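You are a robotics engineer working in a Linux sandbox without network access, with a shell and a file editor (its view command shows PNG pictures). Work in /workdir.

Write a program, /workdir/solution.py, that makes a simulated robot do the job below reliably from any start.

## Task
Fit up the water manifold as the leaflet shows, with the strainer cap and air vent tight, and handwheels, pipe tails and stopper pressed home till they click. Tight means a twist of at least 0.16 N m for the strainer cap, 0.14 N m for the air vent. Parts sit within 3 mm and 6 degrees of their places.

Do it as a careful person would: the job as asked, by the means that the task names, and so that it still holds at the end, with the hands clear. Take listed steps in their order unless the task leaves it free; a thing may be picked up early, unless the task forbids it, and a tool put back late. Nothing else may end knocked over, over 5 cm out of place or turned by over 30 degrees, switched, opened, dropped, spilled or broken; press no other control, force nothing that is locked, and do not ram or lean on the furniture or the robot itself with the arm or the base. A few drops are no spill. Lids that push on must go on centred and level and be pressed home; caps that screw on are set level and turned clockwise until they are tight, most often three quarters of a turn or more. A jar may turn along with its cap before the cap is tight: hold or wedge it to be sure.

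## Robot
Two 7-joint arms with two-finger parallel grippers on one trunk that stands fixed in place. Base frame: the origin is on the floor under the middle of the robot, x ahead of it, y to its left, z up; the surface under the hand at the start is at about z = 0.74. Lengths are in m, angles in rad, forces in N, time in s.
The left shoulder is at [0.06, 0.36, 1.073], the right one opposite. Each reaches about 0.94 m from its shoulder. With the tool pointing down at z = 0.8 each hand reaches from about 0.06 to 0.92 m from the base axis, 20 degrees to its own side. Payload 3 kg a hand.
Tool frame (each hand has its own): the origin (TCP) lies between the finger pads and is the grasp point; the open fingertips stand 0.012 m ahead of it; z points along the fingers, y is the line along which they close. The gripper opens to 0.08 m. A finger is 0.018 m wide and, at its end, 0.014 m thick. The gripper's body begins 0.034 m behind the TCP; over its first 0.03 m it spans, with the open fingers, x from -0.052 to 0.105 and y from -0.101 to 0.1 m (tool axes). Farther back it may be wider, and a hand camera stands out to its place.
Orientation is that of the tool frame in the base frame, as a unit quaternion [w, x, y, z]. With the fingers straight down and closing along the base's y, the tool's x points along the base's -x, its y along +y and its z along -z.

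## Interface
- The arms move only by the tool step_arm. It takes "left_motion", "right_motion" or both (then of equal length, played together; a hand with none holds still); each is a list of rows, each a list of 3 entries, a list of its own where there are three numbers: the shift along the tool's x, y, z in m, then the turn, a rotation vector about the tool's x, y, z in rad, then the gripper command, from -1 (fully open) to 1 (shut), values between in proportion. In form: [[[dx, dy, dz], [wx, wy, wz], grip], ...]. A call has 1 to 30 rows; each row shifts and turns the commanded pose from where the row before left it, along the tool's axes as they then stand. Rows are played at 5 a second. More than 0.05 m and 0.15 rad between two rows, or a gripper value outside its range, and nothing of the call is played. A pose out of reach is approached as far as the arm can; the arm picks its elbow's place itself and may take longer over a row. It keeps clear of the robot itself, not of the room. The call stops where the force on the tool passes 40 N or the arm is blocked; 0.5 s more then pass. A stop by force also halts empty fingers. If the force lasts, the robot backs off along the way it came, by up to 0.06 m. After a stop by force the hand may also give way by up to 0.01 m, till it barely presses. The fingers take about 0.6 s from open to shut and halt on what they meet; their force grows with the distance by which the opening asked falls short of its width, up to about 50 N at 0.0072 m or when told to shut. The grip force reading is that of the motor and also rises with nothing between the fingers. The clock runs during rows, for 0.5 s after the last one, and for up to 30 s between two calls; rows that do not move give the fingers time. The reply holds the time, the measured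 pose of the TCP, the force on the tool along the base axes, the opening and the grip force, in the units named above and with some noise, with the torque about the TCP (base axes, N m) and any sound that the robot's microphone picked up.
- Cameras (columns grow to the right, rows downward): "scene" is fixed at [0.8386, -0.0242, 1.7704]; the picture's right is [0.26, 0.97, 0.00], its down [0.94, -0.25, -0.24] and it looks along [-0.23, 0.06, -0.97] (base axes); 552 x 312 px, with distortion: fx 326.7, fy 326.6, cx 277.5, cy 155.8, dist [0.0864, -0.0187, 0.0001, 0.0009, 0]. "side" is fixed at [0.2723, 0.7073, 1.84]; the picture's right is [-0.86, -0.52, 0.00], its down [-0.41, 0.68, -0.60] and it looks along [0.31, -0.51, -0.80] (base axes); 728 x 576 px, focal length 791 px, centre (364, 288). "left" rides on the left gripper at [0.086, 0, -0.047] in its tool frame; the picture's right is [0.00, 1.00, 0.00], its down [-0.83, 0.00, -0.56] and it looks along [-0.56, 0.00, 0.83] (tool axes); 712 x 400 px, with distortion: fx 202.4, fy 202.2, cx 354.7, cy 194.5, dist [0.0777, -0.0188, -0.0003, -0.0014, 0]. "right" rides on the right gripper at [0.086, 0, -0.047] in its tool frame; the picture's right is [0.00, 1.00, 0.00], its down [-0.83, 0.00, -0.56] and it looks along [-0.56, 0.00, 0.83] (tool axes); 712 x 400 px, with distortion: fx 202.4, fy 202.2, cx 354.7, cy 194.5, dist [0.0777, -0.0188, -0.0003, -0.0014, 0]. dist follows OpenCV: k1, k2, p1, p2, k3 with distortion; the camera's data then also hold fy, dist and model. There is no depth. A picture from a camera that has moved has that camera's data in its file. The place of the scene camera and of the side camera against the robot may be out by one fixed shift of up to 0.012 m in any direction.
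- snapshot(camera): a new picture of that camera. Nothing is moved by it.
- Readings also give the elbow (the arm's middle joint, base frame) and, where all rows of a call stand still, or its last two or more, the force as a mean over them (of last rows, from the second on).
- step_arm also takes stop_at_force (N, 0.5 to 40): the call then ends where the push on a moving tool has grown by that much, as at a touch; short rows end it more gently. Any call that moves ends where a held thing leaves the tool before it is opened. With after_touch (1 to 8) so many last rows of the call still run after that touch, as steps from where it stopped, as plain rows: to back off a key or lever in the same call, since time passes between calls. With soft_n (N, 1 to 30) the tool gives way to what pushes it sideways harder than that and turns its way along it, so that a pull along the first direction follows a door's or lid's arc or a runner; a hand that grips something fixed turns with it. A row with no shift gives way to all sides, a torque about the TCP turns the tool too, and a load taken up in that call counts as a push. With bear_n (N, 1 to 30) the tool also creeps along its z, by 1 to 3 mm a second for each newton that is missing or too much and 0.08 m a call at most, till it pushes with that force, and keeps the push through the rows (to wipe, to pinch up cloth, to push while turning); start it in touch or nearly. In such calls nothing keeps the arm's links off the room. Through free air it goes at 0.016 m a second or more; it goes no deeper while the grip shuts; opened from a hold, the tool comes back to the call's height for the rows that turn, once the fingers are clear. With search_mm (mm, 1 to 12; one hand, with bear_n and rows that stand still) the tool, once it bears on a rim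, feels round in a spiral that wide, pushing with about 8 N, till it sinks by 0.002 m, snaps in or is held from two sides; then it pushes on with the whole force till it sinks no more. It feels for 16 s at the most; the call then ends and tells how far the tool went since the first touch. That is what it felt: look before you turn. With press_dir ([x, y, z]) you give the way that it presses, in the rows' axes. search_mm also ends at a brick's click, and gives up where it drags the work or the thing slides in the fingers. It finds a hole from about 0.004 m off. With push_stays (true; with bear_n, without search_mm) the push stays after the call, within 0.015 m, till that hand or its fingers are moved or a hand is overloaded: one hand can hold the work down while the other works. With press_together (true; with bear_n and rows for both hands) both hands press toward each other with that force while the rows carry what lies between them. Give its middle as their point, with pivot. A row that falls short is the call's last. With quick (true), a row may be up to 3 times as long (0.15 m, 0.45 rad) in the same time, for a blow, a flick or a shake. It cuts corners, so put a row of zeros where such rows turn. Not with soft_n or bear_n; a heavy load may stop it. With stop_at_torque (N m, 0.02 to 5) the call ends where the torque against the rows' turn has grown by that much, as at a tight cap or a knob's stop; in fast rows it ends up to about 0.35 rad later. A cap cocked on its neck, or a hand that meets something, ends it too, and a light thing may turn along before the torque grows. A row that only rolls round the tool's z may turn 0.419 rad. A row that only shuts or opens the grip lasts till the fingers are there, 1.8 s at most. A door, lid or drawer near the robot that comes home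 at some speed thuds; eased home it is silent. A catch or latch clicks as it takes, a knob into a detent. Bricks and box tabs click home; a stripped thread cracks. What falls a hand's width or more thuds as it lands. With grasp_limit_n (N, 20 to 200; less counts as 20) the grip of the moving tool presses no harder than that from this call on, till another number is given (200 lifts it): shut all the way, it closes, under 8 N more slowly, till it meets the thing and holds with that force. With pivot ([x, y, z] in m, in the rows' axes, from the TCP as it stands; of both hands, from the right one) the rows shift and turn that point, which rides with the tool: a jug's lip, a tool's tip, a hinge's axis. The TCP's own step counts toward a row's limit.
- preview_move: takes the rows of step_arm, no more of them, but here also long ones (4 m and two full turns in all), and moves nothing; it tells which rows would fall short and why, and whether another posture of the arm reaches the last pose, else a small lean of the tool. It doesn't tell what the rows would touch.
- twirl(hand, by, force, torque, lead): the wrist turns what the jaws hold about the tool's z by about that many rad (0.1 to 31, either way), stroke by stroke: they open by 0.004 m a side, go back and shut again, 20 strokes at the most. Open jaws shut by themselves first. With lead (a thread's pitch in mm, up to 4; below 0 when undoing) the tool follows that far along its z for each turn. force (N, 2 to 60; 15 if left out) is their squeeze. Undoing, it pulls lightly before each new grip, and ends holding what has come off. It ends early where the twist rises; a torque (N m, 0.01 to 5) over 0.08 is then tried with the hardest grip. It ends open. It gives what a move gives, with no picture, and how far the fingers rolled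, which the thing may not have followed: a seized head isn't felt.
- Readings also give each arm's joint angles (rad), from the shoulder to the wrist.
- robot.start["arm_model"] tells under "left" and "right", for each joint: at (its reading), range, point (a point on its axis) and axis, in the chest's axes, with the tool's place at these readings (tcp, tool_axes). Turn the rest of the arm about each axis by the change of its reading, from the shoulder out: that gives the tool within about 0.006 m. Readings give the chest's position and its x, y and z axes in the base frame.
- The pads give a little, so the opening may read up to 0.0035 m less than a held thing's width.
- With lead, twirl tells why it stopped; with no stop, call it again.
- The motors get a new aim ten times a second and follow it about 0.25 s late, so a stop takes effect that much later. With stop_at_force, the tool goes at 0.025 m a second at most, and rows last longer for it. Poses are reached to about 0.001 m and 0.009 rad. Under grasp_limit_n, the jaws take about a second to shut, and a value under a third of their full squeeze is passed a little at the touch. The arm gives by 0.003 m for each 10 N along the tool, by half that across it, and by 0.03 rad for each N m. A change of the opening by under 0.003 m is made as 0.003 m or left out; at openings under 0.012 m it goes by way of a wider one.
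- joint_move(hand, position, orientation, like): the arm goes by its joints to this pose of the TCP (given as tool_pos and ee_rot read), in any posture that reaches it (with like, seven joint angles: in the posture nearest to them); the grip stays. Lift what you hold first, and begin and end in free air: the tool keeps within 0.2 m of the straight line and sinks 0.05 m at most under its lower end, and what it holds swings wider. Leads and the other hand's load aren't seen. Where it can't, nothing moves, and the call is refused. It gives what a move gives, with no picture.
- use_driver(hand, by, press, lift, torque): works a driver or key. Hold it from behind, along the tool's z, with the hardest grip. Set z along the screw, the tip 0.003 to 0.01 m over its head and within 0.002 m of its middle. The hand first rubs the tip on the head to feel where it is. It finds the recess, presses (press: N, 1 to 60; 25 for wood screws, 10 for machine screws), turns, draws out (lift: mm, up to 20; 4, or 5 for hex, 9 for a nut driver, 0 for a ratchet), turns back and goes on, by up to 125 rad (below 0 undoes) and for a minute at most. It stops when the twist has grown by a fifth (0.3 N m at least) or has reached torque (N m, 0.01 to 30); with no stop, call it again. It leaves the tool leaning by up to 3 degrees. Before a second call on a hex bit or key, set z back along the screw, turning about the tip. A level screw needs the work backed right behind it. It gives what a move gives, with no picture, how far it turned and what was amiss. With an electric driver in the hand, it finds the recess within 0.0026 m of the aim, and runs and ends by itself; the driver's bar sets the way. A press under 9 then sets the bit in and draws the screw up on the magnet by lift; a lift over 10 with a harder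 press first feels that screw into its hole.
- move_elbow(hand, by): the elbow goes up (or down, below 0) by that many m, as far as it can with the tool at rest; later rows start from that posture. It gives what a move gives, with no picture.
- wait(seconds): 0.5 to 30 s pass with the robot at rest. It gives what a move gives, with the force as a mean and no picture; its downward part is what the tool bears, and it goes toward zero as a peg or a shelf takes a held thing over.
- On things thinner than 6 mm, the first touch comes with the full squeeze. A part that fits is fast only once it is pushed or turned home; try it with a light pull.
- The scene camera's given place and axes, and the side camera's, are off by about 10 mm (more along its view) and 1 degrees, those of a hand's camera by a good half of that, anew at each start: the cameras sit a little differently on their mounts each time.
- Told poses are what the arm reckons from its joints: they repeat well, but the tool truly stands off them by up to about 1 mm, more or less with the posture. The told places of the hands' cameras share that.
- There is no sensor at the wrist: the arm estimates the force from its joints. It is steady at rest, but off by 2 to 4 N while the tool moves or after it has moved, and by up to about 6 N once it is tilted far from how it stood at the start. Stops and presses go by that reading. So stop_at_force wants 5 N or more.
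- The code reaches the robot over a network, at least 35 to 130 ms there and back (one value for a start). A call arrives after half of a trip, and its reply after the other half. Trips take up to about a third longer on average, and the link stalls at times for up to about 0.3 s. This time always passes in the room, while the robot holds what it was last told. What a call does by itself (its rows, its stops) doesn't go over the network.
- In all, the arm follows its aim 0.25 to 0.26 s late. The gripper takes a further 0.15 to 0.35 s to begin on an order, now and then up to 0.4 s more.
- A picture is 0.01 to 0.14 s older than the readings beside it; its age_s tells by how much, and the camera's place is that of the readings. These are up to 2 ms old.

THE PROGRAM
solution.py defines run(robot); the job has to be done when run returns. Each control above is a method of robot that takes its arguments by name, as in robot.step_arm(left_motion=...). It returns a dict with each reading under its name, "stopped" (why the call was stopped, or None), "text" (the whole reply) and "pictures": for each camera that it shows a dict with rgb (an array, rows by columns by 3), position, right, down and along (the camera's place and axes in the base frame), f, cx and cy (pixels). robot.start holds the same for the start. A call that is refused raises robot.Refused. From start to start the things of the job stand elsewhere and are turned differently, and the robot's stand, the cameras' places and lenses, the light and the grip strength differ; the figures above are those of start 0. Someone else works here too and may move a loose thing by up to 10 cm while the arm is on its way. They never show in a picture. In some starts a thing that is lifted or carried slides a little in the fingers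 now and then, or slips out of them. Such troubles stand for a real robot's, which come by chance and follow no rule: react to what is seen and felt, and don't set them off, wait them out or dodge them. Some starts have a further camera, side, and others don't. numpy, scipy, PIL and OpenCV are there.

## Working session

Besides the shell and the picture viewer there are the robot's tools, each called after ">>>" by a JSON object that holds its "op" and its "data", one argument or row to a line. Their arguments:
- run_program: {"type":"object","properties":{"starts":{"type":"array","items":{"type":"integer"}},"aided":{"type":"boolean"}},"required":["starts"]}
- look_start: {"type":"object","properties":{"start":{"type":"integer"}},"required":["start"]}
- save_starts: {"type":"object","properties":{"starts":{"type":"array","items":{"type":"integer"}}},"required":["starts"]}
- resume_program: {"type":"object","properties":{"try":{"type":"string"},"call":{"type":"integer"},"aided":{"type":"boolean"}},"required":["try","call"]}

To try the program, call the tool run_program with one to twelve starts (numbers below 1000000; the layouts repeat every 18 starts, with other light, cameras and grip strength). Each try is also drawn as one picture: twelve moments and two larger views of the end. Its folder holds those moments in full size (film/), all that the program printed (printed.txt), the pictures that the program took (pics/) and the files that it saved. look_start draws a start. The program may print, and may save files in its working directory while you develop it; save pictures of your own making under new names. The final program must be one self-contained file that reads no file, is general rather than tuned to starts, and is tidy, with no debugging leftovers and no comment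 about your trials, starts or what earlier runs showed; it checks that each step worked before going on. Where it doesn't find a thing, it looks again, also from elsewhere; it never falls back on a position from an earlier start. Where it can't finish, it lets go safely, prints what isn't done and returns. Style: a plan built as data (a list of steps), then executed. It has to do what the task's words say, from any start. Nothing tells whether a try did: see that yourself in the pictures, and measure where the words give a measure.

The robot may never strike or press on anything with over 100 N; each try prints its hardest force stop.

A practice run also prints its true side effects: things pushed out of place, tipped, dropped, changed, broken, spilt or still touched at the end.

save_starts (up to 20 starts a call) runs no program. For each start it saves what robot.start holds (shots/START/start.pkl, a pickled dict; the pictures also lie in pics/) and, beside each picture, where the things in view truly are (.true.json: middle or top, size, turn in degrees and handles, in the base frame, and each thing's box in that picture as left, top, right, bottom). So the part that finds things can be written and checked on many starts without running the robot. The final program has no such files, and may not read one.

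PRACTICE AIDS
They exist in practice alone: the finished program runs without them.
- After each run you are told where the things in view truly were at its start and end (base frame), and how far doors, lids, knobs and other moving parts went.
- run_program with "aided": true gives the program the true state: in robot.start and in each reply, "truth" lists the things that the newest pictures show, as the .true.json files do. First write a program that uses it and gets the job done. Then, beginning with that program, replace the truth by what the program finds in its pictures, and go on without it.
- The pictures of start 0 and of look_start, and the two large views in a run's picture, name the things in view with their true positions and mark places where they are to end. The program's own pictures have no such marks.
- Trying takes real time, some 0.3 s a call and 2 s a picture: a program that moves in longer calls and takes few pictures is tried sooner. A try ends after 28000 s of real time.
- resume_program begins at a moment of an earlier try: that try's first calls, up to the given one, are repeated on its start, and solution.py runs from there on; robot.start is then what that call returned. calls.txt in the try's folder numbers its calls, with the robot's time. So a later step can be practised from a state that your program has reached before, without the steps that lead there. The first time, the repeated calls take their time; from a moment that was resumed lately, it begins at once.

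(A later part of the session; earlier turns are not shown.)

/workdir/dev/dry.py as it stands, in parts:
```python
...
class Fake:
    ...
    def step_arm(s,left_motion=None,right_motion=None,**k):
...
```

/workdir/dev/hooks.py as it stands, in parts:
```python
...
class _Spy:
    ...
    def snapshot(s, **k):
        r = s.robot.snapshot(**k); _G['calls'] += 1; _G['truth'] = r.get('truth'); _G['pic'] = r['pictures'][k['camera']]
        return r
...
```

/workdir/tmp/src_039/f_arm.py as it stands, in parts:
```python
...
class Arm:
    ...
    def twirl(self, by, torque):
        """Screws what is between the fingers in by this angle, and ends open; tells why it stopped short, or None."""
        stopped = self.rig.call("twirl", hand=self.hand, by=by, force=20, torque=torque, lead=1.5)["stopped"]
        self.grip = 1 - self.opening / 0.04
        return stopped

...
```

```bash
cd /workdir; cat src/f_arm.py; ls runs/039_start137 | head -20; grep -n "^\s*6[6-9]\|^\s*7[0-6]" runs/039_start137/joints.txt | head -20
```

```text
# ---------------------------------------------------------------- the arms

UPPER_ARM, FOREARM, FOREARM_KINK, WRIST_OFFSET, HAND_LENGTH = 0.3266, 0.3928, 0.2117, 0.088, 0.207
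FULL_STRETCH = 0.716
ROLL_RANGE = (-3.57, 2.0)
HAND = [((-0.021, -0.103, -0.105), (0.021, 0.103, -0.034)), ((-0.054, -0.02, -0.085), (0, 0.02, -0.042)),
        ((0, -0.018, -0.1), (0.112, 0.018, -0.044)), ((-0.047, -0.047, -0.3), (0.047, 0.047, -0.1)),
        ((-0.08, -0.08, -0.155), (0, 0.08, -0.105))]


def hand_boxes(opening):
    return np.array(finger_boxes(opening) + HAND)


def box_points(boxes, spacing=1.0):
    return np.vstack([grid(*(np.linspace(a, b, 2 + int((b - a) / spacing)) for a, b in zip(*box))).reshape(-1, 3) for box in boxes])


def gap(boxes, points):
    """The least distance from the points to the boxes; below zero if one lies inside."""
    near = points[np.all((points > boxes[:, 0].min(0) - 0.03) & (points < boxes[:, 1].max(0) + 0.03), axis=1)]
    return np.maximum(boxes[:, :1] - near, near - boxes[:, 1:]).max(2).min(initial=0.03)


def angle_between(first, second):
    return float(np.linalg.norm(turn_vector(first.axes.T @ second.axes)))


def straight(start, end, stride=0.03):
    """Poses, a row apart, on the straight line to a pose that is turned little from the start."""
    spin = turn_vector(start.axes.T @ end.axes)
    count = 1 + int(max(np.linalg.norm(end.place - start.place) / stride, np.linalg.norm(spin) / 0.145))
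    return [Pose(start.place + share * (end.place - start.place), start.axes @ turn(share * spin)) for share in np.arange(1, count + 1) / count]


def joined(poses):
    """The poses after the first, with further ones wherever two lie more than a row apart."""
    return [pose for start, end in zip(poses, poses[1:]) for pose in straight(start, end, 0.048)]


def too_straight(line, bend):
    """Whether the wrist is so straight that it might flip over; only a stretched arm may come close to that."""
    return bend < np.interp(np.linalg.norm(line), (0.68, 0.705), (0.4, 0.2))


class Arm:
    """One arm. Tool poses are kept in the frame of its own camera's reports."""

    def __init__(self, rig, hand):
        self.rig, self.hand, self.side = rig, hand, SIDE[hand]
        start = rig.reply
        self.shoulder = np.array(start["chest position"]) + start["arm_model"][hand]["point"][0]
        self.first_posture = list(self.reading("joint angles"))
        self.camera = Camera()
        self.offset = np.zeros(3)
        self.grip = 1 - self.opening / 0.04
        self.held = self.hold = self.width = None

    def reading(self, name):
        return self.rig.reply[f"{self.hand}_{name}"]

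    @property
    def opening(self):
        return min(0.08, max(0.0, float(self.reading("opening"))))

    @property
    def pose(self):
        w, x, y, z = self.reading("ee_rot")
        return Pose(np.array(self.reading("tool_pos")) + self.offset, Rotation.from_quat([x, y, z, w]).as_matrix())

    @property
    def downward(self):
        """Straight down, in the tool's axes."""
        return (-UP @ self.pose.axes).tolist()

    def posture(self, place, way):
        """With the elbow up and the fingers along way: shoulder to wrist, the wrist's bend, and the tool's x at no roll."""
        hub = place - HAND_LENGTH * way
        forearm = unit(hub - self.shoulder)
        for _ in range(4):
            back = unit(way * (forearm @ way) - forearm)
            line = hub + WRIST_OFFSET * back - self.shoulder
            stretch = math.sqrt(line @ line)
            dip = math.acos(min(1, (stretch ** 2 + FOREARM ** 2 - UPPER_ARM ** 2) / (2 * stretch * FOREARM))) + FOREARM_KINK
            forearm = math.cos(dip) * line / stretch - math.sin(dip) * unit(UP - line * line[2] / stretch ** 2)
        return line, math.acos(np.clip(forearm @ way, -1, 1)), back

    def roll(self, pose, back=None, near=sum(ROLL_RANGE) / 2):
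        back = self.posture(pose.place, pose.axis)[2] if back is None else back
        angle = self.side * math.atan2(back @ pose.axes[:, 1], back @ pose.axes[:, 0])
        return (angle - near + math.pi) % (2 * math.pi) - math.pi + near

    def strain(self, pose):
        """0 for a pose that the arm takes with ease, more near its limits, infinite beyond them."""
        line, bend, back = self.posture(pose.place, pose.axis)
        stretch, roll = np.linalg.norm(line), self.roll(pose, back)
        spare = min(roll - ROLL_RANGE[0], ROLL_RANGE[1] - roll)
        if not 0.3 < stretch < FULL_STRETCH or spare < 0 or bend > 2.5 or too_straight(line, bend):
            return math.inf
        return (max(0, stretch - 0.675) / 0.025) ** 2 + max(0, 0.7 - spare) + 5 * max(0, 0.2 - spare) + 5 * max(0, 0.6 - bend)

    def wrist_clears(self, pose, obstacles):
        over = obstacles - (self.shoulder + self.posture(pose.place, pose.axis)[0])
        return not np.any((over[:, 2] > -0.075) & (np.hypot(over[:, 0], over[:, 1]) < 0.14))

    def eased(self, pose):
        """The nearest pose at which the wrist is not straight and the arm not overstretched."""
        while too_straight(*self.posture(pose.place, pose.axis)[:2]) and pose.axis[2] > -0.999:
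            pose = Pose(pose.place, turn(0.02 * unit(np.cross(UP, pose.axis))) @ pose.axes)
        line = self.posture(pose.place, pose.axis)[0]
        return pose.shifted(-unit(line) * max(0.0, np.linalg.norm(line) - FULL_STRETCH))

    def path(self, start, end, stride=0.04):
        """Poses from start to end, a row apart, along which the last joint turns evenly and stays in its range."""
        rolls = self.roll(start, near=self.reading("joint angles")[6]), self.roll(end)
        swing = np.cross(start.axis, end.axis)
        swing = unit(swing) * math.atan2(np.linalg.norm(swing), start.axis @ end.axis)
        count = 1 + int(max(np.linalg.norm(end.place - start.place) / stride, abs(rolls[1] - rolls[0]) / 0.11, np.linalg.norm(swing) / 0.11))
        poses = []
        for share in np.arange(1, count) / count:
            pose = self.eased(Pose(start.place + share * (end.place - start.place), turn(share * swing) @ start.axes))
            back = self.posture(pose.place, pose.axis)[2]
            poses.append(Pose(pose.place, frame(pose.axis, turn(-self.side * pose.axis * np.interp(share, (0, 1), rolls)) @ back)))
        return joined([start] + poses + [end])

    def mend_posture(self):
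        """Raises the elbow; if the wrist has flipped over, it goes by the joints to an upright pose high above the table."""
        angles = self.reading("joint angles")
        if abs(angles[4]) < 2.3 and angles[5] > 0:
            self.rig.call("move_elbow", hand=self.hand, by=0.3)
            return
        for _ in range(12):
            if self.pose.place[2] < 0.94:
                self.shift(0.04 * UP)
        above = self.eased(Pose(self.pose.place * [1, 1, 0] + 1.1 * UP, tool_axes(0))).place
        self.rig.call("joint_move", hand=self.hand, position=above.tolist(), orientation=[0, 0, 1, 0], like=self.first_posture)

    def step(self, rows, **options):
        reply = self.rig.call("step_arm", **{f"{self.hand}_motion": [[list(map(float, shift)), list(map(float, spin)), self.grip]
                                                                     for shift, spin in rows]}, **options)
        self.check_grip()
        return reply

    def check_grip(self):
        if self.held and self.opening < self.width - 8 * MM:
            part, self.held = self.held, None
            part.pose = None
            raise Trouble(f"the {part.name} is no longer between the fingers")

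    def play(self, poses, **options):
        """Goes through the poses; tells why it stopped short, or None."""
        rows = [((b.place - a.place) @ a.axes, turn_vector(a.axes.T @ b.axes)) for a, b in zip([self.pose] + poses, poses)]
        rows.append((np.zeros(3), np.zeros(3)))
        for first in range(0, len(rows), 30):
            stopped = self.step(rows[first:first + 30], **options)["stopped"]
            if stopped:
                return stopped
        return None

    def line(self, end, stride=0.03, **options):
        return self.play(straight(self.pose, end, stride), **options)

    def shift(self, by, **options):
        return self.line(self.pose.shifted(by), **options)

    def rest(self, rows=2, **options):
        return self.step([(np.zeros(3), np.zeros(3))] * rows, **options)

    def open(self, width):
        self.held = None
        self.grip = float(np.clip(1 - width / 0.04, -1, 1))
        self.rest(1)

    def shut(self, width):
        """Shuts the fingers; tells whether they met something of about this width."""
        self.grip = 1.0
        self.rest(1)
        return -4.5 * MM < self.opening - width < 2.5 * MM

    def twirl(self, by, torque):
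        """Screws what is between the fingers in by this angle, and ends open; tells why it stopped short, or None."""
        stopped = self.rig.call("twirl", hand=self.hand, by=by, force=20, torque=torque, lead=1.5)["stopped"]
        self.grip = 1 - self.opening / 0.04
        return stopped

    def look(self):
        view = View(self.rig.robot.snapshot(camera=self.hand)["pictures"][self.hand], self.camera, self.opening)
        self.offset = view.tool_place - self.reading("tool_pos")
        return view


class Rig:
    """The robot, its latest readings, and whether something has clicked home and not popped out since."""

    def __init__(self, robot):
        self.robot, self.reply, self.clicked = robot, robot.start, False

    def call(self, control, **arguments):
        try:
            self.reply = getattr(self.robot, control)(**arguments)
        except self.robot.Refused as refusal:
            raise Trouble(f"{control} was refused: {refusal}") from None
        heard = " ".join(line for line in self.reply["text"].splitlines() if line.startswith("heard"))
        for sound in re.findall("snap|click|pop", heard):
            self.clicked = sound != "pop"
        return self.reply
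calls.txt
film
film.png
joints.txt
log.txt
pics
printed.txt
solution.py
w000.pkl
w001.pkl
w002.pkl
w003.pkl
w004.pkl
w005.pkl
w006.pkl
w007.pkl
w008.pkl
w009.pkl
w010.pkl
w011.pkl
47:66 left 0.436 0.916 -0.045 1.293 0.044 0.93 0.351 0.93 0.37 0
48:67 left 0.436 0.923 -0.044 1.292 0.044 0.925 0.351 0.93 0.37 0
49:68 left 0.436 0.93 -0.044 1.293 0.044 0.918 0.351 0.92 0.37 0
50:69 left 0.178 0.956 0.311 1.295 -0.318 0.93 -1.48 0.91 -1.63 0
51:70 left 0.183 0.956 0.309 1.286 -0.318 0.949 -1.478 0.93 -1.63 0
52:71 left 0.038 1.016 0.52 1.274 -0.538 0.977 -2.779 0.91 -3.03 1
53:72 left 0.04 1.014 0.518 1.276 -0.539 0.976 -2.775 0.91 -3.02 1
54:73 left 0.047 0.946 0.532 1.276 -0.527 1.061 -2.772 1.0 -3.0 2
55:74 left 0.047 0.946 0.531 1.276 -0.527 1.061 -2.77 0.99 -3.0 2
56:75 left -0.147 0.295 0.031 1.96 -0.045 1.401 -0.096 1.4 -0.1 30
57:76 left -0.147 0.295 0.031 1.962 -0.047 1.401 -0.098 1.4 -0.1 30
443:660 left 0.098 0.885 0.337 1.393 -0.351 0.939 -2.407 0.91 -2.57 2
444:661 left 0.084 0.806 0.36 1.4 -0.33 1.012 -2.419 0.98 -2.57 2
445:662 left 0.084 0.806 0.36 1.398 -0.33 1.012 -2.419 0.98 -2.57 2
446:664 left 0.201 0.693 0.19 1.412 -0.14 1.054 -1.297 1.05 -1.37 0
447:666 left 0.351 0.679 -0.009 1.424 0.009 1.035 -0.155 1.04 -0.15 0
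448:668 left 0.632 0.773 -0.178 1.241 0.133 1.134 1.175 1.13 1.24 0
449:670 left 0.372 0.787 0.211 1.22 -0.164 1.155 -1.131 1.15 -1.21 0
450:672 left 0.23 0.808 0.417 1.234 -0.321 1.159 -2.279 1.14 -2.43 0
451:674 left 0.23 0.808 0.417 1.234 -0.321 1.161 -2.278 1.13 -2.43 0
```

```bash
cd /workdir; sed -n '64,78p' runs/039_start137/calls.txt | cut -c1-600; grep -n "^\[\(69\|70\|71\|72\|73\|74\|75\)|" runs/039_start137/log.txt | cut -c1-700
```

```text
64 151.2 s step_arm
65 151.3 s snapshot
66 154.3 s step_arm
67 155.5 s step_arm
68 156.8 s step_arm
69 164.3 s twirl
70 165.3 s step_arm
71 197.8 s twirl
72 198.7 s step_arm
73 199.8 s step_arm
74 200.6 s step_arm
75 207.3 s step_arm
76 208.3 s step_arm
77 208.4 s snapshot
78 210.5 s step_arm
28:[69|164]    . twirl left {'by': 2, 'force': 20, 'torque': 0.32, 'lead': 1.5} [746.9  70.1 820.6] F [-5.3, 4.8, 0.8] o 0.0568 ['fingers rolled: 2.007', 'strokes: 2']
29:[71|198]    . twirl left {'by': 31, 'force': 20, 'torque': 0.32, 'lead': 1.5} [749.8  71.2 820.5] F [-0.2, 3.9, -4.2] o 0.0792 ['stopped FORCE', 'fingers rolled: 2.094', 'strokes: 2']
31:[73|200] survey 
32:[75|207]    . step_arm left {} [551.1 425.2 949.2] F [2.6, -0.7, -1.5] o 0.0796 ['heard: thud']
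```

```bash
cd /workdir; cat runs/039_start137/printed.txt | cut -c1-300; ls runs/039_start137/film; cat tmp/ov.py; python tmp/ov.py runs/039_start137 18 19 20 50 51 52
```

```text
Setback: the strainer cap did not come tight: the force on the tool changed by as much as was asked; the commanded pose is now the measured one; trying again.
Setback: the strainer cap is not seen at its place; trying again.
Setback: the strainer cap is not seen at its place; trying again.
Setback: the strainer cap is not seen at its place; trying again.
Setback: the strainer cap is not seen at its place; trying again.
Setback: the strainer cap is not seen at its place; trying again.
Stopping: the strainer cap is not seen at its place.
Not fitted: strainer cap, stopper, blue handwheel, green handwheel, yellow handwheel, black handwheel, blue pipe tail, green pipe tail, yellow pipe tail.
00_0s.png
01_36s.png
02_119s.png
03_198s.png
04_291s.png
05_429s.png
06_814s.png
07_1141s.png
08_1449s.png
09_1710s.png
10_2106s.png
11_2397s.png
import sys; sys.path.insert(0,'dev')
from load import *
d=sys.argv[1]; ims=[]
parts={p.name:p for p in S.make_parts()}
for n in map(int,sys.argv[2:]):
    x=pickle.load(open(f'{d}/w{n:03d}.pkl','rb')); p=dict(x['pic']); p['rgb']=cv2.imdecode(p.pop('jpg'),1)
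    c=S.Camera(); c.__dict__.update(x['cam']); v=S.View(p,c,x['opening']); im=v.rgb[...,::-1].copy()
    for name in ('yellow pipe tail','stopper'):
        if name in x['parts']:
            P=S.Pose(*x['parts'][name])@(np.linspace(0,parts[name].shape.length,12)[:,None]*S.UP)
            for u in v.project(P):
                if np.all(np.isfinite(u)) and abs(u).max()<2000: cv2.circle(im,tuple(np.round(u).astype(int).tolist()),2,(255,0,255),-1)
    cv2.putText(im,f"w{n} call {x['call']} {np.round(x['reading'][0]*1e3)}",(5,20),0,0.6,(0,0,255),2); ims.append(im)
sheet(ims,2,'/workdir/tmp/ov.png',0.9)
```

View /workdir/tmp/ov.png

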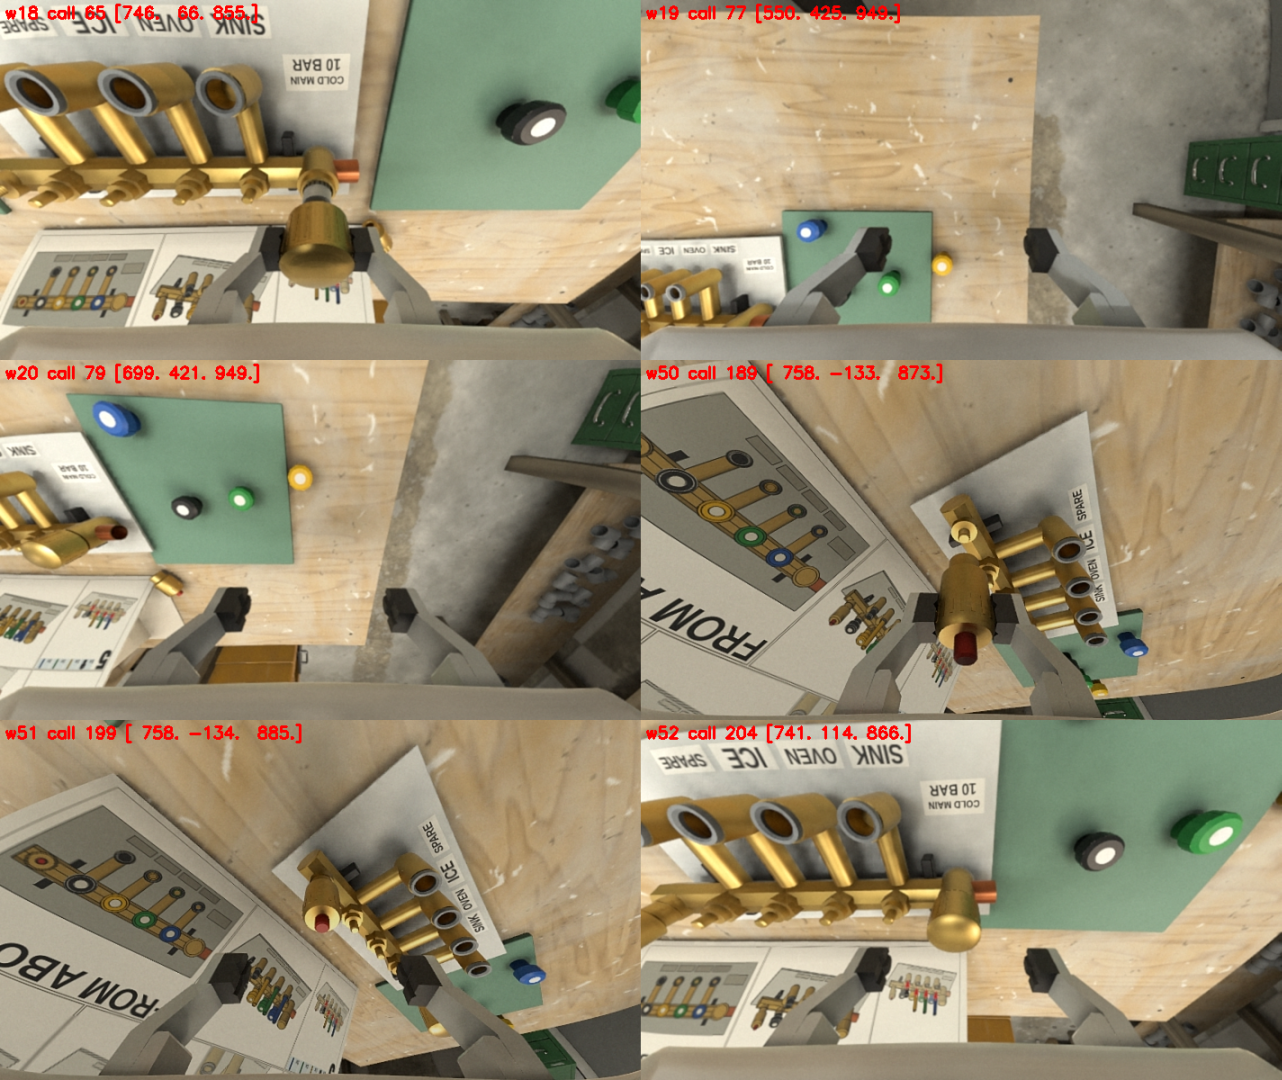

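View /workdir/runs/039_start137/film/03_198s.png

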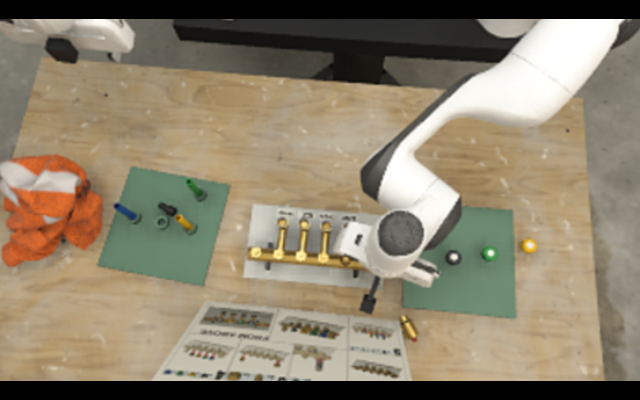

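```bash
cd /workdir; cat dev/resume.py; cat build.sh; cat dev/hooks.py | head -120; grep -n "SPINDLES\|^POT\|^STUD\|^OUTLETS\|^TABLE" src/[a-e]*.py | head -20
```

```text
# scratch: go on from a state in which most parts are fitted
_MODEL = {'left': {'point': [[0.06, 0.36, 0.0]]}, 'right': {'point': [[0.06, -0.36, 0.0]]}}
def _run(robot):
    robot.start.setdefault('arm_model', _MODEL)
    f = Fitter(robot)
    views = f.tour(SURVEY)
    cams = [a.camera for a in f.arms]
    balance(views, cams); calibrate(views, cams)
    f.scene.move_manifold(find_manifold(views))
    steps = [s for ss in leaflet_plan() for s in ss]
    for s in steps:
        if s.part not in TODO + MISSING: f.parts[s.part].pose, f.parts[s.part].fitted = f.planner.seat(s), True
    f.scene.read(views)
    f.work_through([s for s in steps if s.part in TODO])
    f.stand_back()
    print('done')
cd /workdir; cat src/*.py > solution.py; [ "$1" = final ] || cat dev/hooks.py >> solution.py; python -c "import ast;ast.parse(open('solution.py').read())" && wc -l solution.py


# ======== development hooks (not part of the final program)
import pickle as _pk, time as _time, traceback as _tb
np.set_printoptions(precision=2, suppress=True, linewidth=220)
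_G = dict(n=0, calls=0, depth=0, truth=None, fitter=None)
def _log(*a): print(f"[{_G['calls']}|{_G['fitter'].rig.reply['time'] if _G['fitter'] else 0:.0f}]" + ' ' * _G['depth'], *a)
def _ps(p): return 'None' if p is None else f"{p.place*1e3} z{p.axis}"
def _tool(p): return f"{np.round(p.place*1e3,1)} yaw {math.degrees(math.atan2(-p.axes[1,0],-p.axes[0,0])):.0f} tilt {math.degrees(math.acos(np.clip(-p.axes[2,2],-1,1))):.1f}"
_call = Rig.call
def _c(self, control, **k):
    _G['calls'] += 1
    r = _call(self, control, **k)
    h = k.get('hand') or ('left' if 'left_motion' in k else 'right')
    q = r[h + '_joint angles']; arm = _G['fitter'].arms[h == 'right']
    with open('joints.txt', 'a') as jf: print(_G['calls'], h, *q, round(arm.posture(arm.pose.place, arm.pose.axis)[1], 2), round(arm.roll(arm.pose, near=q[6]), 2), round(tilt_of(-arm.pose.axis)), file=jf)
    opts = {a: b for a, b in k.items() if 'motion' not in a and a not in ('hand', 'press_dir')}
    t = [l[:150] for l in r['text'].split('\n') if not l.startswith(('left_', 'right_', 'chest', 'time', 'stops so far')) and 'joints allow' not in l]
    t = [l.split(':')[0] + ' FORCE' if 'force on the tool changed by as much' in l else l for l in t]
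    if (opts or t) and not (control == 'move_elbow'):
        _log('  .', control, h, opts, np.array(r[h + '_tool_pos']) * 1e3, 'F', r[h + '_contact_force'], 'o', r[h + '_opening'], t)
    return r
Rig.call = _c
class _Spy:
    def __init__(s, robot): s.robot = robot; s.start = robot.start; s.Refused = robot.Refused
    def __getattr__(s, n): return getattr(s.robot, n)
    def snapshot(s, **k):
        r = s.robot.snapshot(**k); _G['calls'] += 1; _G['truth'] = r.get('truth'); _G['pic'] = r['pictures'][k['camera']]
        return r
_look = Arm.look
def _l(self):
    v = _look(self); v.reading = self.pose.shifted(-self.offset); v.n = _G['n']; _G['n'] += 1
    p = dict(_G['pic']); p['jpg'] = cv2.imencode('.png', p.pop('rgb'))[1]
    sc = _G['fitter'].scene
    _pk.dump(dict(pic=p, hand=self.hand, opening=v.opening, cam=dict(self.camera.__dict__), truth=_G['truth'], call=_G['calls'], reading=(v.reading.place, v.reading.axes),
                  held=self.held and (self.held.name, self.hold.place, self.hold.axes), manifold=sc.manifold and (sc.manifold.place, sc.manifold.axes),
                  parts={q.name: (q.pose.place, q.pose.axes) for q in sc.parts if q.pose}), open(f'w{v.n:03d}.pkl', 'wb'))
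    return v
Arm.look = _l
def _true(part, c):
    kind = 'handwheel' if 'wheel' in part.name else 'pipe tail' if 'tail' in part.name else 'blanking stopper' if 'stopper' in part.name else part.name
    T = [t for t in _G['truth'] or [] if t['name'] == kind]
    if not T: return ''
    t = min(T, key=lambda t: np.linalg.norm(c - t['centre'])); return f"| vs truth {(c - t['centre']) * 1e3} tilt {t['tilt']}"
def _wrap(cls, name, before=None, after=None):
    f = getattr(cls, name)
    if isinstance(cls.__dict__[name], staticmethod): f = (lambda h: lambda self, *a, **k: h(*a, **k))(f)
    def g(self, *a, **k):
        if before: _log(name, before(self, *a, **k))
        _G['depth'] += 1
        try: r = f(self, *a, **k)
        finally: _G['depth'] -= 1
        if after: _log(name, '->', after(r, self, *a, **k))
        return r
    setattr(cls, name, g)
_wrap(Fitter, 'fit', lambda s, st: '==================== ' + st.part)
_wrap(Fitter, 'survey', lambda s, *a: '', lambda r, s, *a: f"manifold {_ps(s.scene.manifold)} " + '; '.join(f"{p.name} {None if p.pose is None else np.round(p.middle()*1e3).tolist()}" for p in s.scene.loose()))
_wrap(Fitter, 'confirm', None, lambda r, s, arm, p: f"w{_G['n']-1} {r} {_ps(p.pose)} {_true(p, p.middle()) if p.pose else ''}")
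_wrap(Fitter, 'take', lambda s, g, p: f"{g.arm.hand} {p.name} {_tool(g.tool)} cost {g.cost:.1f} w {g.width*1e3:.0f}/{g.opening*1e3:.0f}")
_wrap(Fitter, 'put_down', lambda s, arm, nxt: f"{arm.hand} for {nxt.hand}", lambda r, s, arm, nxt: _tool(arm.pose))
_wrap(Fitter, 'hand_over', lambda s, g: g.hand)
_wrap(Planner, 'handing', None, lambda r, s, *a: f"{_tool(r[0])} take {_tool(r[1])}")
_wrap(Fitter, 'check_hold', None, lambda r, s, arm, v: f"w{v.n} {'SLID' if r else 'ok'} hold {_ps(arm.hold)} {_true(arm.held, arm.held.middle(Pose(v.tool_place, v.tool_axes) @ arm.hold))}")
_wrap(Fitter, 'measure_manifold', None, lambda r, s, arm, v: f"w{v.n} {'' if r else 'REFOUND'} {fit_score([v], manifold_probes, (m := s.scene.manifold)):.2f} {m.place[:2]*1e3} yaw {math.degrees(math.atan2(m.axes[1,0], m.axes[0,0])):.2f} off {arm.offset*1e3}")
_wrap(Fitter, 'depth', None, lambda r, s, arm, st: f"{r*1e3:.1f} lateral {((arm.pose @ arm.hold).place - s.scene.manifold @ st.mouth)[:2]*1e3} {_tool(arm.pose)}")
_wrap(Fitter, 'see_in_seat', None, lambda r, s, arm, st: f"w{_G['n']-1} " + ('NOT SEEN' if r is None else f"rise {r*1e3:.1f} {_true(s.parts[st.part], s.parts[st.part].middle())}"))
_wrap(Fitter, 'regrip', lambda s, st: '')
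_init = Fitter.__init__
def _i(self, robot): _init(self, robot); _G['fitter'] = self
Fitter.__init__ = _i
_run = run
def run(robot):
    import sys, io
    out = sys.stdout
    class Tee:
        def write(s, t): f.write(t); f.flush()
        def flush(s): pass
    f = open('log.txt', 'w'); sys.stdout = Tee()
    try: _run(_Spy(robot))
    except Exception: print(_tb.format_exc())
    finally: sys.stdout = out; f.close()
    print('\n'.join([l.rstrip()[:160] for l in open('log.txt') if not l.startswith('[')][-8:]))
src/a_geom.py:14:TABLE = 0.74
src/d_things.py:23:POT = np.array([-120, 35, 64]) * MM
src/d_things.py:24:STUD = np.array([125, 35, 63]) * MM
src/d_things.py:25:SPINDLES = [np.array([x, 35, 72.5]) * MM for x in (-68, -20, 28, 76)]
src/d_things.py:26:OUTLETS = [np.array([x, -35, 64.5]) * MM for x in (-68, -20, 28, 76)]
```

```bash
cd /workdir; grep -h "twirl" runs/03[5-9]*/log.txt | grep "'by': 2," | sed -e 's/.*twirl//' | cut -c1-200 | awk '{print}' | tail -45
```

```text
 left {'by': 2, 'force': 20, 'torque': 0.32, 'lead': 1.5} [513.  -95.8 821.4] F [-0.7, -0.3, -0.7] o 0.0578 ['fingers rolled: 2.007', 'strokes: 2']
 right {'by': 2, 'force': 20, 'torque': 0.32, 'lead': 1.5} [786.7 -37.  819.8] F [0.7, -0.3, 1.1] o 0.0551 ['fingers rolled: 2.007', 'strokes: 2']
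 left {'by': 2, 'force': 20, 'torque': 0.32, 'lead': 1.5} [514.  -97.3 823. ] F [-0.6, -0.5, -0.7] o 0.058 ['fingers rolled: 2.007', 'strokes: 2']
 right {'by': 2, 'force': 20, 'torque': 0.32, 'lead': 1.5} [787.7 -36.1 827.7] F [-0.1, -1.2, 0.5] o 0.0578 ['fingers rolled: 2.007', 'strokes: 2']
 right {'by': 2, 'force': 20, 'torque': 0.32, 'lead': 1.5} [790.1 -32.8 821.2] F [0.3, -1.2, 0.2] o 0.0574 ['fingers rolled: 2.007', 'strokes: 2']
 right {'by': 2, 'force': 20, 'torque': 0.32, 'lead': 1.5} [788.1 -37.2 821.5] F [-0.8, -0.1, 0.6] o 0.058 ['fingers rolled: 2.007', 'strokes: 2']
 right {'by': 2, 'force': 20, 'torque': 0.32, 'lead': 1.5} [ 718.8 -163.2  819.5] F [-1.2, 1.6, 0.0] o 0.057 ['fingers rolled: 2.007', 'strokes: 2']
 left {'by': 2, 'force': 20, 'torque': 0.32, 'lead': 1.5} [592.6 -12.6 820.4] F [0.4, -1.2, 1.5] o 0.0576 ['fingers rolled: 2.007', 'strokes: 2']
 right {'by': 2, 'force': 20, 'torque': 0.32, 'lead': 1.5} [659.9 -29.1 820.5] F [0.5, -0.7, -0.6] o 0.0578 ['fingers rolled: 2.007', 'strokes: 3']
 left {'by': 2, 'force': 20, 'torque': 0.32, 'lead': 1.5} [715.6  58.2 819.1] F [0.7, 0.2, 0.4] o 0.0576 ['fingers rolled: 2.007', 'strokes: 2']
 left {'by': 2, 'force': 20, 'torque': 0.32, 'lead': 1.5} [746.3  66.6 820.5] F [0.9, 0.1, -0.5] o 0.0581 ['fingers rolled: 2.007', 'strokes: 2']
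 right {'by': 2, 'force': 20, 'torque': 0.32, 'lead': 1.5} [ 714.1 -118.6  821.4] F [-0.5, -0.7, 1.6] o 0.0581 ['fingers rolled: 2.007', 'strokes: 3']
 right {'by': 2, 'force': 20, 'torque': 0.32, 'lead': 1.5} [ 752.  -135.9  823.2] F [-1.7, -2.0, -0.2] o 0.0579 ['fingers rolled: 2.007', 'strokes: 3']
 left {'by': 2, 'force': 20, 'torque': 0.32, 'lead': 1.5} [510.  -89.5 813.5] F [0.6, 0.7, -0.5] o 0.0592 ['fingers rolled: 2.007', 'strokes: 2']
 left {'by': 2, 'force': 20, 'torque': 0.32, 'lead': 1.5} [513.4 -95.6 819.6] F [1.8, -2.0, 2.4] o 0.058 ['fingers rolled: 2.007', 'strokes: 2']
 right {'by': 2, 'force': 20, 'torque': 0.32, 'lead': 1.5} [790.3 -33.2 820.4] F [-0.4, 0.2, 0.4] o 0.058 ['fingers rolled: 2.007', 'strokes: 2']
 right {'by': 2, 'force': 20, 'torque': 0.32, 'lead': 1.5} [784.8 -38.8 822.2] F [0.2, 1.1, -2.8] o 0.0551 ['fingers rolled: 2.007', 'strokes: 2']
 right {'by': 2, 'force': 20, 'torque': 0.32, 'lead': 1.5} [789.4 -35.8 820. ] F [0.1, 0.0, -1.3] o 0.0559 ['fingers rolled: 2.007', 'strokes: 3']
 left {'by': 2, 'force': 20, 'torque': 0.32, 'lead': 1.5} [747.1  66.6 820.2] F [1.1, 0.1, -1.4] o 0.058 ['fingers rolled: 2.007', 'strokes: 2']
 left {'by': 2, 'force': 20, 'torque': 0.32, 'lead': 1.5} [746.9  70.1 820.6] F [-5.3, 4.8, 0.8] o 0.0568 ['fingers rolled: 2.007', 'strokes: 2']
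 left {'by': 2, 'force': 20, 'torque': 0.32, 'lead': 1.5} [744.6 111.5 825.7] F [0.9, 0.1, -0.2] o 0.057 ['fingers rolled: 2.007', 'strokes: 2']
 left {'by': 2, 'force': 20, 'torque': 0.32, 'lead': 1.5} [744.1 112.  823.3] F [1.6, 0.9, -0.4] o 0.0576 ['fingers rolled: 0.192', 'strokes: 2', 'stopped: the twist at the wrist rose to the torque as
 left {'by': 2, 'force': 20, 'torque': 0.32, 'lead': 1.5} [744.2 112.7 822.8] F [-0.8, -0.5, -1.4] o 0.0581 ['fingers rolled: 0.192', 'strokes: 2', 'stopped: the twist at the wrist rose to the torque 
 left {'by': 2, 'force': 20, 'torque': 0.32, 'lead': 1.5} [743.6 112.9 823. ] F [1.4, -0.7, 0.9] o 0.0581 ['fingers rolled: 0.192', 'strokes: 2', 'stopped: the twist at the wrist rose to the torque as
 left {'by': 2, 'force': 20, 'torque': 0.32, 'lead': 1.5} [743.6 113.8 822.6] F [1.6, -1.4, 0.8] o 0.0572 ['fingers rolled: 0.192', 'strokes: 2', 'stopped: the twist at the wrist rose to the torque as
 left {'by': 2, 'force': 20, 'torque': 0.32, 'lead': 1.5} [743.2 114.3 823.3] F [1.2, -1.7, 0.5] o 0.0574 ['fingers rolled: 0.192', 'strokes: 2', 'stopped: the twist at the wrist rose to the torque as
 left {'by': 2, 'force': 20, 'torque': 0.32, 'lead': 1.5} [746.4  66.3 820. ] F [-0.4, 0.1, 0.9] o 0.0581 ['fingers rolled: 2.007', 'strokes: 2']
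 left {'by': 2, 'force': 20, 'torque': 0.32, 'lead': 1.5} [746.8  66.5 819.2] F [-0.4, -1.0, -0.3] o 0.0579 ['fingers rolled: 2.007', 'strokes: 2']
 left {'by': 2, 'force': 20, 'torque': 0.32, 'lead': 1.5} [746.3  67.  821.5] F [-1.1, 0.4, -0.2] o 0.058 ['fingers rolled: 2.007', 'strokes: 2']
```

```bash
cd /workdir; cat > solution.py <<'EOF'
import cv2, numpy as np
def run(robot):
    n = [0]
    def show(r, tag):
        print(tag, r['time'], r['left_tool_pos'], r['left_ee_rot'], r['left_contact_force'], r['left_moment'], r['left_opening'], r['left_finger_force'], [l for l in r['text'].split('\n') if not l.startswith(('left_','right_','chest','time'))])
        robot.snapshot(camera='left')
    show(robot.start, 'start')
    r = robot.twirl(hand='left', by=31, force=20, torque=0.32, lead=1.5); show(r, 'twirl')
    robot.snapshot(camera='scene')
    r = robot.step_arm(left_motion=[[[0,0,0],[0,0,0],-1]]); show(r, 'open')
    r = robot.step_arm(left_motion=[[[0,0,-0.025],[0,0,0],-1]]*2+[[[0,0,0],[0,0,0],-1]]); show(r, 'up')
    robot.snapshot(camera='scene')
EOF
```

```text
(no output)
```

>>> {"op": "resume_program", "data": {
  "try": "039_start137",
  "call": 70,
  "aided": true
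}}

```text
start 137: the program ran to its end; ended at 210 s after 9 calls; force stops 0; side effects: none; picture: runs/040_start137/film.png
truly, at the start (base frame, m): water manifold middle [0.711, -0.053, 0.776], turned -91.0 degrees; strainer middle [0.77, 0.315, 0.776], turned -90.0 degrees; strainer cap middle [0.77, 0.245, 0.763], turned -90.0 degrees; air vent middle [0.869, 0.144, 0.754], turned 121.0 degrees; handwheel middle [0.61, 0.193, 0.761], turned -99.0 degrees; pipe tail middle [0.68, -0.484, 0.798], turned -96.0 degrees; handwheel middle [0.695, 0.31, 0.761], turned -90.0 degrees; pipe tail middle [0.614, -0.346, 0.798], turned -96.0 degrees; handwheel middle [0.668, 0.396, 0.753], turned -58.0 degrees; pipe tail middle [0.694, -0.355, 0.798], turned -96.0 degrees; handwheel middle [0.711, 0.233, 0.761], turned -167.0 degrees; blanking stopper middle [0.655, -0.413, 0.759], turned -85.0 degrees; valve parts board middle [0.705, 0.25, 0.744], turned -90.0 degrees; pipe board middle [0.687, -0.414, 0.752], turned -96.0 degrees
truly, at the end (base frame, m): water manifold middle [0.702, -0.052, 0.8], turned -86.0 degrees; strainer middle [0.729, 0.065, 0.836], turned -88.0 degrees; strainer cap middle [0.729, 0.062, 0.858], turned 27.0 degrees; air vent middle [0.869, 0.144, 0.754], turned 121.0 degrees; handwheel middle [0.61, 0.193, 0.761], turned -99.0 degrees; pipe tail middle [0.68, -0.484, 0.798], turned -96.0 degrees; handwheel middle [0.695, 0.31, 0.761], turned -90.0 degrees; pipe tail middle [0.614, -0.346, 0.798], turned -96.0 degrees; handwheel middle [0.668, 0.396, 0.753], turned -58.0 degrees; pipe tail middle [0.694, -0.355, 0.798], turned -96.0 degrees; handwheel middle [0.711, 0.233, 0.761], turned -167.0 degrees;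 blanking stopper middle [0.655, -0.413, 0.759], turned -85.0 degrees; valve parts board middle [0.705, 0.25, 0.744], turned -90.0 degrees; leaflet middle [0.948, -0.086, 0.873], turned -91.0 degrees; orange work t-shirt middle [0.662, -0.669, 0.784], its own corners (two of the hem, then the upper outer ends) [[0.67, -0.762, 0.743], [0.644, -0.658, 0.742], [0.791, -0.749, 0.752], [0.603, -0.737, 0.741]], the middle of its top edge [0.694, -0.558, 0.745], 12% lying open; pipe board middle [0.687, -0.414, 0.752], turned -96.0 degrees
start 165.3 [0.7465, 0.0698, 0.8225] [-0.003, 0.85, 0.526, 0.001] [0.4, 3.1, -14.3] [0.04, -0.36, -0.05] 0.0574 0.1 ["left joints allow a turn about the tool's z of: [2.269, -4.014]"]
twirl 207.6 [0.7469, 0.0682, 0.8204] [-0.003, 0.851, -0.525, -0.002] [-3.0, 0.0, -5.2] [-0.02, 0.19, 0.06] 0.0801 0.9 ['stopped: the force on the tool changed by as much as was asked; the commanded pose is now the measured one', 'fingers rolled: 2.112', 'strokes: 3']
open 208.6 [0.7469, 0.0682, 0.8205] [-0.004, 0.851, -0.525, -0.001] [-1.6, -2.8, -5.7] [0.05, 0.2, 0.11] 0.0801 1.2 ["left joints allow a turn about the tool's z of: [0.175, -5.585]"]
up 209.9 [0.7477, 0.0698, 0.8631] [-0.025, 0.854, -0.519, -0.006] [0.7, -1.8, -19.8] [1.15, -0.3, 0.03] 0.0799 0.9 ["left joints allow a turn about the tool's z of: [0.175, -5.585]"]
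```

```bash
cd /workdir; ls runs/040_start137/pics/*.png; python - <<'EOF'
import cv2,glob,numpy as np
fs=sorted(glob.glob('/workdir/runs/040_start137/pics/*left*.png'))
ims=[cv2.imread(f) for f in fs][-4:]
ims=[cv2.resize(i[100:400,130:600],None,fx=1.5,fy=1.5) for i in ims]
cv2.imwrite('/workdir/tmp/ov.png',np.vstack([np.hstack(ims[:2]),np.hstack(ims[2:4])]))
EOF
```

```text
runs/040_start137/pics/091_left.png
runs/040_start137/pics/094_left.png
runs/040_start137/pics/095_scene.png
runs/040_start137/pics/097_left.png
runs/040_start137/pics/099_left.png
runs/040_start137/pics/100_scene.png
```

View /workdir/tmp/ov.png

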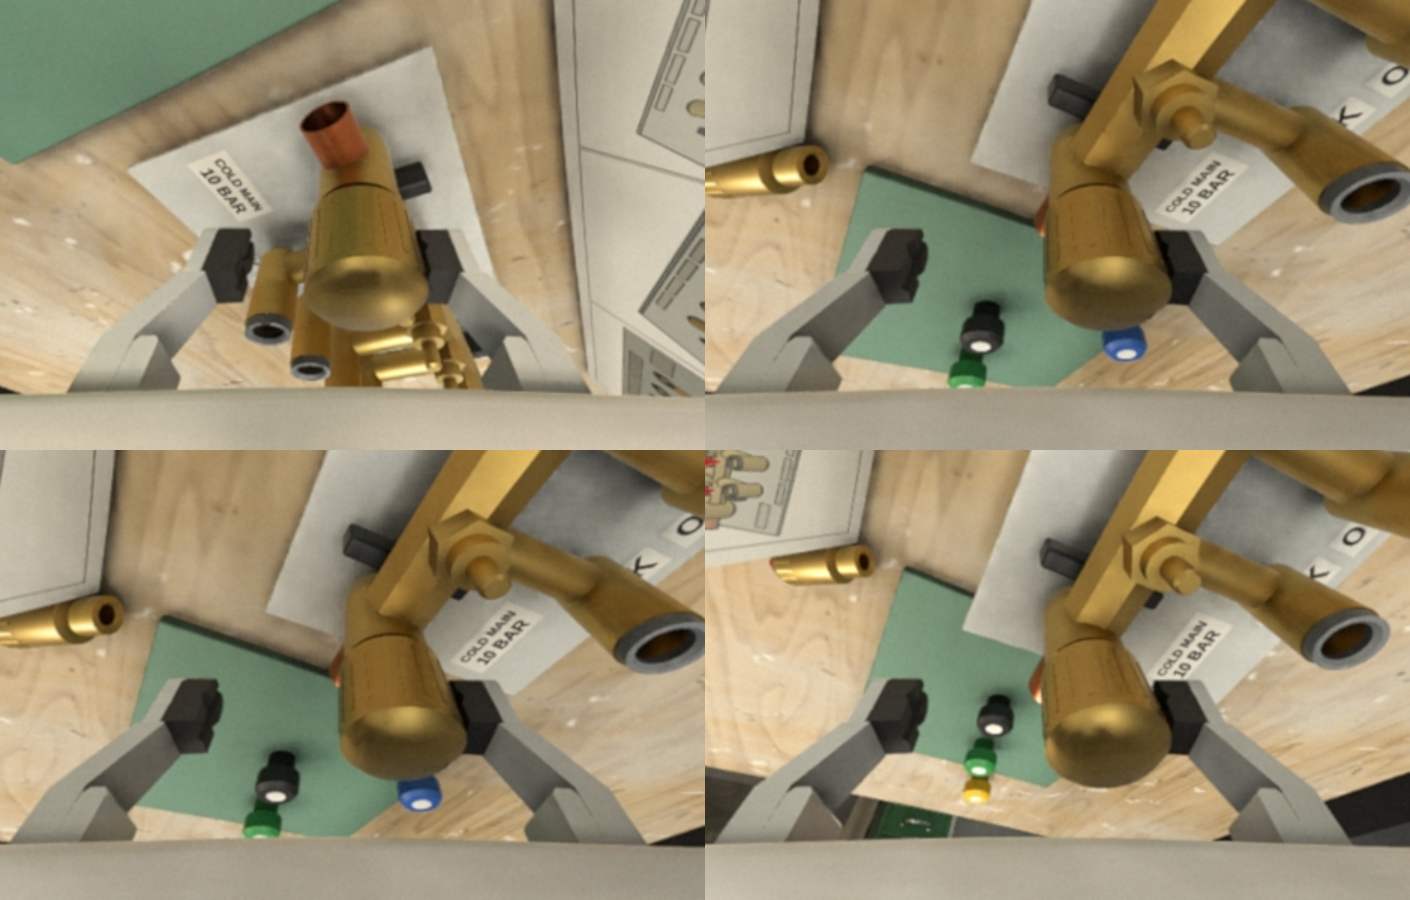

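```bash
cd /workdir; cat > solution.py <<'EOF'
import cv2, numpy as np
def run(robot):
    def show(r, tag):
        print(tag, r['time'], r['left_tool_pos'], r['left_contact_force'], r['left_moment'], r['left_opening'], r['left_finger_force'], [l[:60] for l in r['text'].split('\n') if not l.startswith(('left','right','chest','time'))])
    show(robot.start, 'start')
    g = 1 - 0.058/0.04
    Z=[0,0,0]
    def go(rows, tag, **k):
        r = robot.step_arm(left_motion=rows, **k); show(r, tag); return r
    def test():
        z = go([[Z,Z,g]]*2, ' rest')['left_tool_pos'][2]
        r = go([[[0,0,-0.002],Z,g]]*6+[[Z,Z,g]], ' pull', stop_at_force=8)
        robot.snapshot(camera='left')
        go([[[0,0,r['left_tool_pos'][2]-z],Z,g]]+[[Z,Z,g]], ' back')
        return r['stopped']
    if not test(): return
    go([[Z,Z,1]], 'shut'); go([[Z,Z,g]], 'open')
    if not test(): return
    go([[Z,Z,1]], 'shut'); go([[Z,Z,g]], 'open')
    go([[[0,0,0.002],Z,g]]*2+[[Z,Z,g]], 'down', stop_at_force=25)
    if not test(): return
    go([[Z,[0,0.1,0],g]]*2+[[Z,Z,g]]+[[Z,[0,-0.1,0],g]]*2+[[Z,Z,g]], 'pitch')
    if not test(): return
    go([[[0.004,0,0],Z,g]]*2+[[Z,Z,g]]+[[[-0.004,0,0],Z,g]]*4+[[Z,Z,g]]+[[[0.004,0,0],Z,g]]*2+[[Z,Z,g]], 'x')
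    if not test(): return
EOF
```

```text
(no output)
```

>>> {"op": "resume_program", "data": {
  "try": "039_start137",
  "call": 69
}}

```text
start 137: the program ran to its end; ended at 189 s after 22 calls; force stops 1, the hardest at 40 N; side effects: none; picture: runs/041_start137/film.png
truly, at the start (base frame, m): water manifold middle [0.711, -0.053, 0.776], turned -91.0 degrees; strainer middle [0.77, 0.315, 0.776], turned -90.0 degrees; strainer cap middle [0.77, 0.245, 0.763], turned -90.0 degrees; air vent middle [0.869, 0.144, 0.754], turned 121.0 degrees; handwheel middle [0.61, 0.193, 0.761], turned -99.0 degrees; pipe tail middle [0.68, -0.484, 0.798], turned -96.0 degrees; handwheel middle [0.695, 0.31, 0.761], turned -90.0 degrees; pipe tail middle [0.614, -0.346, 0.798], turned -96.0 degrees; handwheel middle [0.668, 0.396, 0.753], turned -58.0 degrees; pipe tail middle [0.694, -0.355, 0.798], turned -96.0 degrees; handwheel middle [0.711, 0.233, 0.761], turned -167.0 degrees; blanking stopper middle [0.655, -0.413, 0.759], turned -85.0 degrees; valve parts board middle [0.705, 0.25, 0.744], turned -90.0 degrees; pipe board middle [0.687, -0.414, 0.752], turned -96.0 degrees
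truly, at the end (base frame, m): water manifold middle [0.716, -0.052, 0.776], turned -93.0 degrees; strainer middle [0.757, 0.066, 0.792], turned -93.0 degrees; strainer cap middle [0.756, 0.066, 0.816], turned 154.0 degrees; air vent middle [0.869, 0.144, 0.754], turned 121.0 degrees; handwheel middle [0.61, 0.193, 0.761], turned -99.0 degrees; pipe tail middle [0.68, -0.484, 0.798], turned -96.0 degrees; handwheel middle [0.695, 0.31, 0.761], turned -90.0 degrees; pipe tail middle [0.614, -0.346, 0.798], turned -96.0 degrees; handwheel middle [0.668, 0.396, 0.753], turned -58.0 degrees; pipe tail middle [0.694, -0.355, 0.798], turned -96.0 degrees; handwheel middle [0.711, 0.233, 0.761], turned -167.0 degrees; blanking stopper middle [0.655, -0.413, 0.759], turned -85.0 degrees; valve parts board middle [0.705, 0.25, 0.744], turned -90.0 degrees; leaflet middle [0.948, -0.086, 0.873], turned -91.0 degrees; orange work t-shirt middle [0.662, -0.669, 0.784], its own corners (two of the hem, then the upper outer ends) [[0.67, -0.762, 0.743], [0.644, -0.658, 0.742], [0.791, -0.749, 0.752], [0.603, -0.737, 0.741]], the middle of its top edge [0.694, -0.558, 0.745], 12% lying open; pipe board middle [0.687, -0.414, 0.752], turned -96.0 degrees
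start 164.3 [0.7469, 0.07, 0.8209] [-5.3, 4.8, 0.8] [-0.04, -0.51, 0.04] 0.0568 0.0 ['fingers rolled: 2.007', 'strokes: 2']
 rest 165.3 [0.7469, 0.07, 0.8209] [-5.2, 4.7, 0.8] [-0.04, -0.48, 0.04] 0.0568 0.0 []
 pull 166.8 [0.7468, 0.0701, 0.8209] [-2.5, 1.2, 0.0] [0.01, -0.42, 0.06] 0.0572 0.0 ['stopped in row 4 (left hand): the force on the tool changed ']
 back 167.9 [0.7468, 0.07, 0.8209] [-3.5, 3.2, 0.2] [-0.01, -0.4, 0.04] 0.057 0.1 []
shut 169.6 [0.7489, 0.0684, 0.8207] [4.3, 0.6, 0.1] [-0.04, -0.26, 0.02] 0.0378 41.7 []
open 170.8 [0.7471, 0.0704, 0.8208] [-5.8, 6.8, 0.8] [-0.1, -0.39, 0.0] 0.0565 0.1 []
 rest 171.8 [0.7471, 0.0704, 0.8209] [-5.6, 6.8, 0.7] [-0.1, -0.37, -0.01] 0.0565 0.2 []
 pull 173.2 [0.7467, 0.0706, 0.8208] [-0.3, 1.5, -0.8] [-0.19, -0.2, -0.01] 0.0574 0.0 ['stopped in row 4 (left hand): the force on the tool changed ']
 back 174.2 [0.7467, 0.0706, 0.8208] [0.2, 0.9, -0.9] [-0.16, -0.18, -0.02] 0.0576 0.1 []
shut 175.4 [0.7475, 0.0698, 0.8207] [2.3, -1.1, -0.2] [-0.03, 0.09, -0.02] 0.0378 42.3 ['stops so far: 1, the hardest at 40 N', 'stopped in row 1 (left hand): the force on the tool passed i']
open 176.4 [0.7461, 0.0718, 0.8206] [-6.7, 5.5, 1.9] [-0.07, -0.38, 0.01] 0.0568 0.0 ['stops so far: 1, the hardest at 40 N']
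down 177.7 [0.7463, 0.0717, 0.8205] [-9.1, 6.3, 7.0] [-0.11, -0.46, 0.0] 0.0565 0.0 ['stops so far: 1, the hardest at 40 N']
 rest 178.7 [0.7463, 0.0717, 0.8205] [-9.0, 6.1, 7.1] [-0.09, -0.45, 0.0] 0.0565 0.1 ['stops so far: 1, the hardest at 40 N']
 pull 180.5 [0.7459, 0.0719, 0.8207] [-4.2, 2.5, 1.0] [-0.03, -0.33, 0.02] 0.0572 0.1 ['stops so far: 1, the hardest at 40 N', 'stopped in row 6 (left hand): the force on the tool changed ']
 back 181.6 [0.7461, 0.0718, 0.8207] [-6.0, 4.9, 1.8] [-0.05, -0.32, 0.01] 0.057 0.1 ['stops so far: 1, the hardest at 40 N']
pitch 183.3 [0.7483, 0.0713, 0.8206] [0.5, 4.1, 0.0] [-0.15, 0.02, 0.07] 0.0574 0.0 ['stops so far: 1, the hardest at 40 N']
 rest 185.1 [0.7481, 0.0708, 0.8199] [0.8, -0.3, 0.4] [-0.01, 0.01, 0.15] 0.0579 0.1 ['stops so far: 1, the hardest at 40 N']
 pull 187.9 [0.7477, 0.0696, 0.8325] [0.1, -0.4, -0.7] [-0.07, -0.03, -0.09] 0.0579 0.1 ['stops so far: 1, the hardest at 40 N']
 back 189.0 [0.7474, 0.0695, 0.8201] [0.9, -0.4, -0.8] [-0.03, 0.06, 0.05] 0.0579 0.1 ['stops so far: 1, the hardest at 40 N']
```

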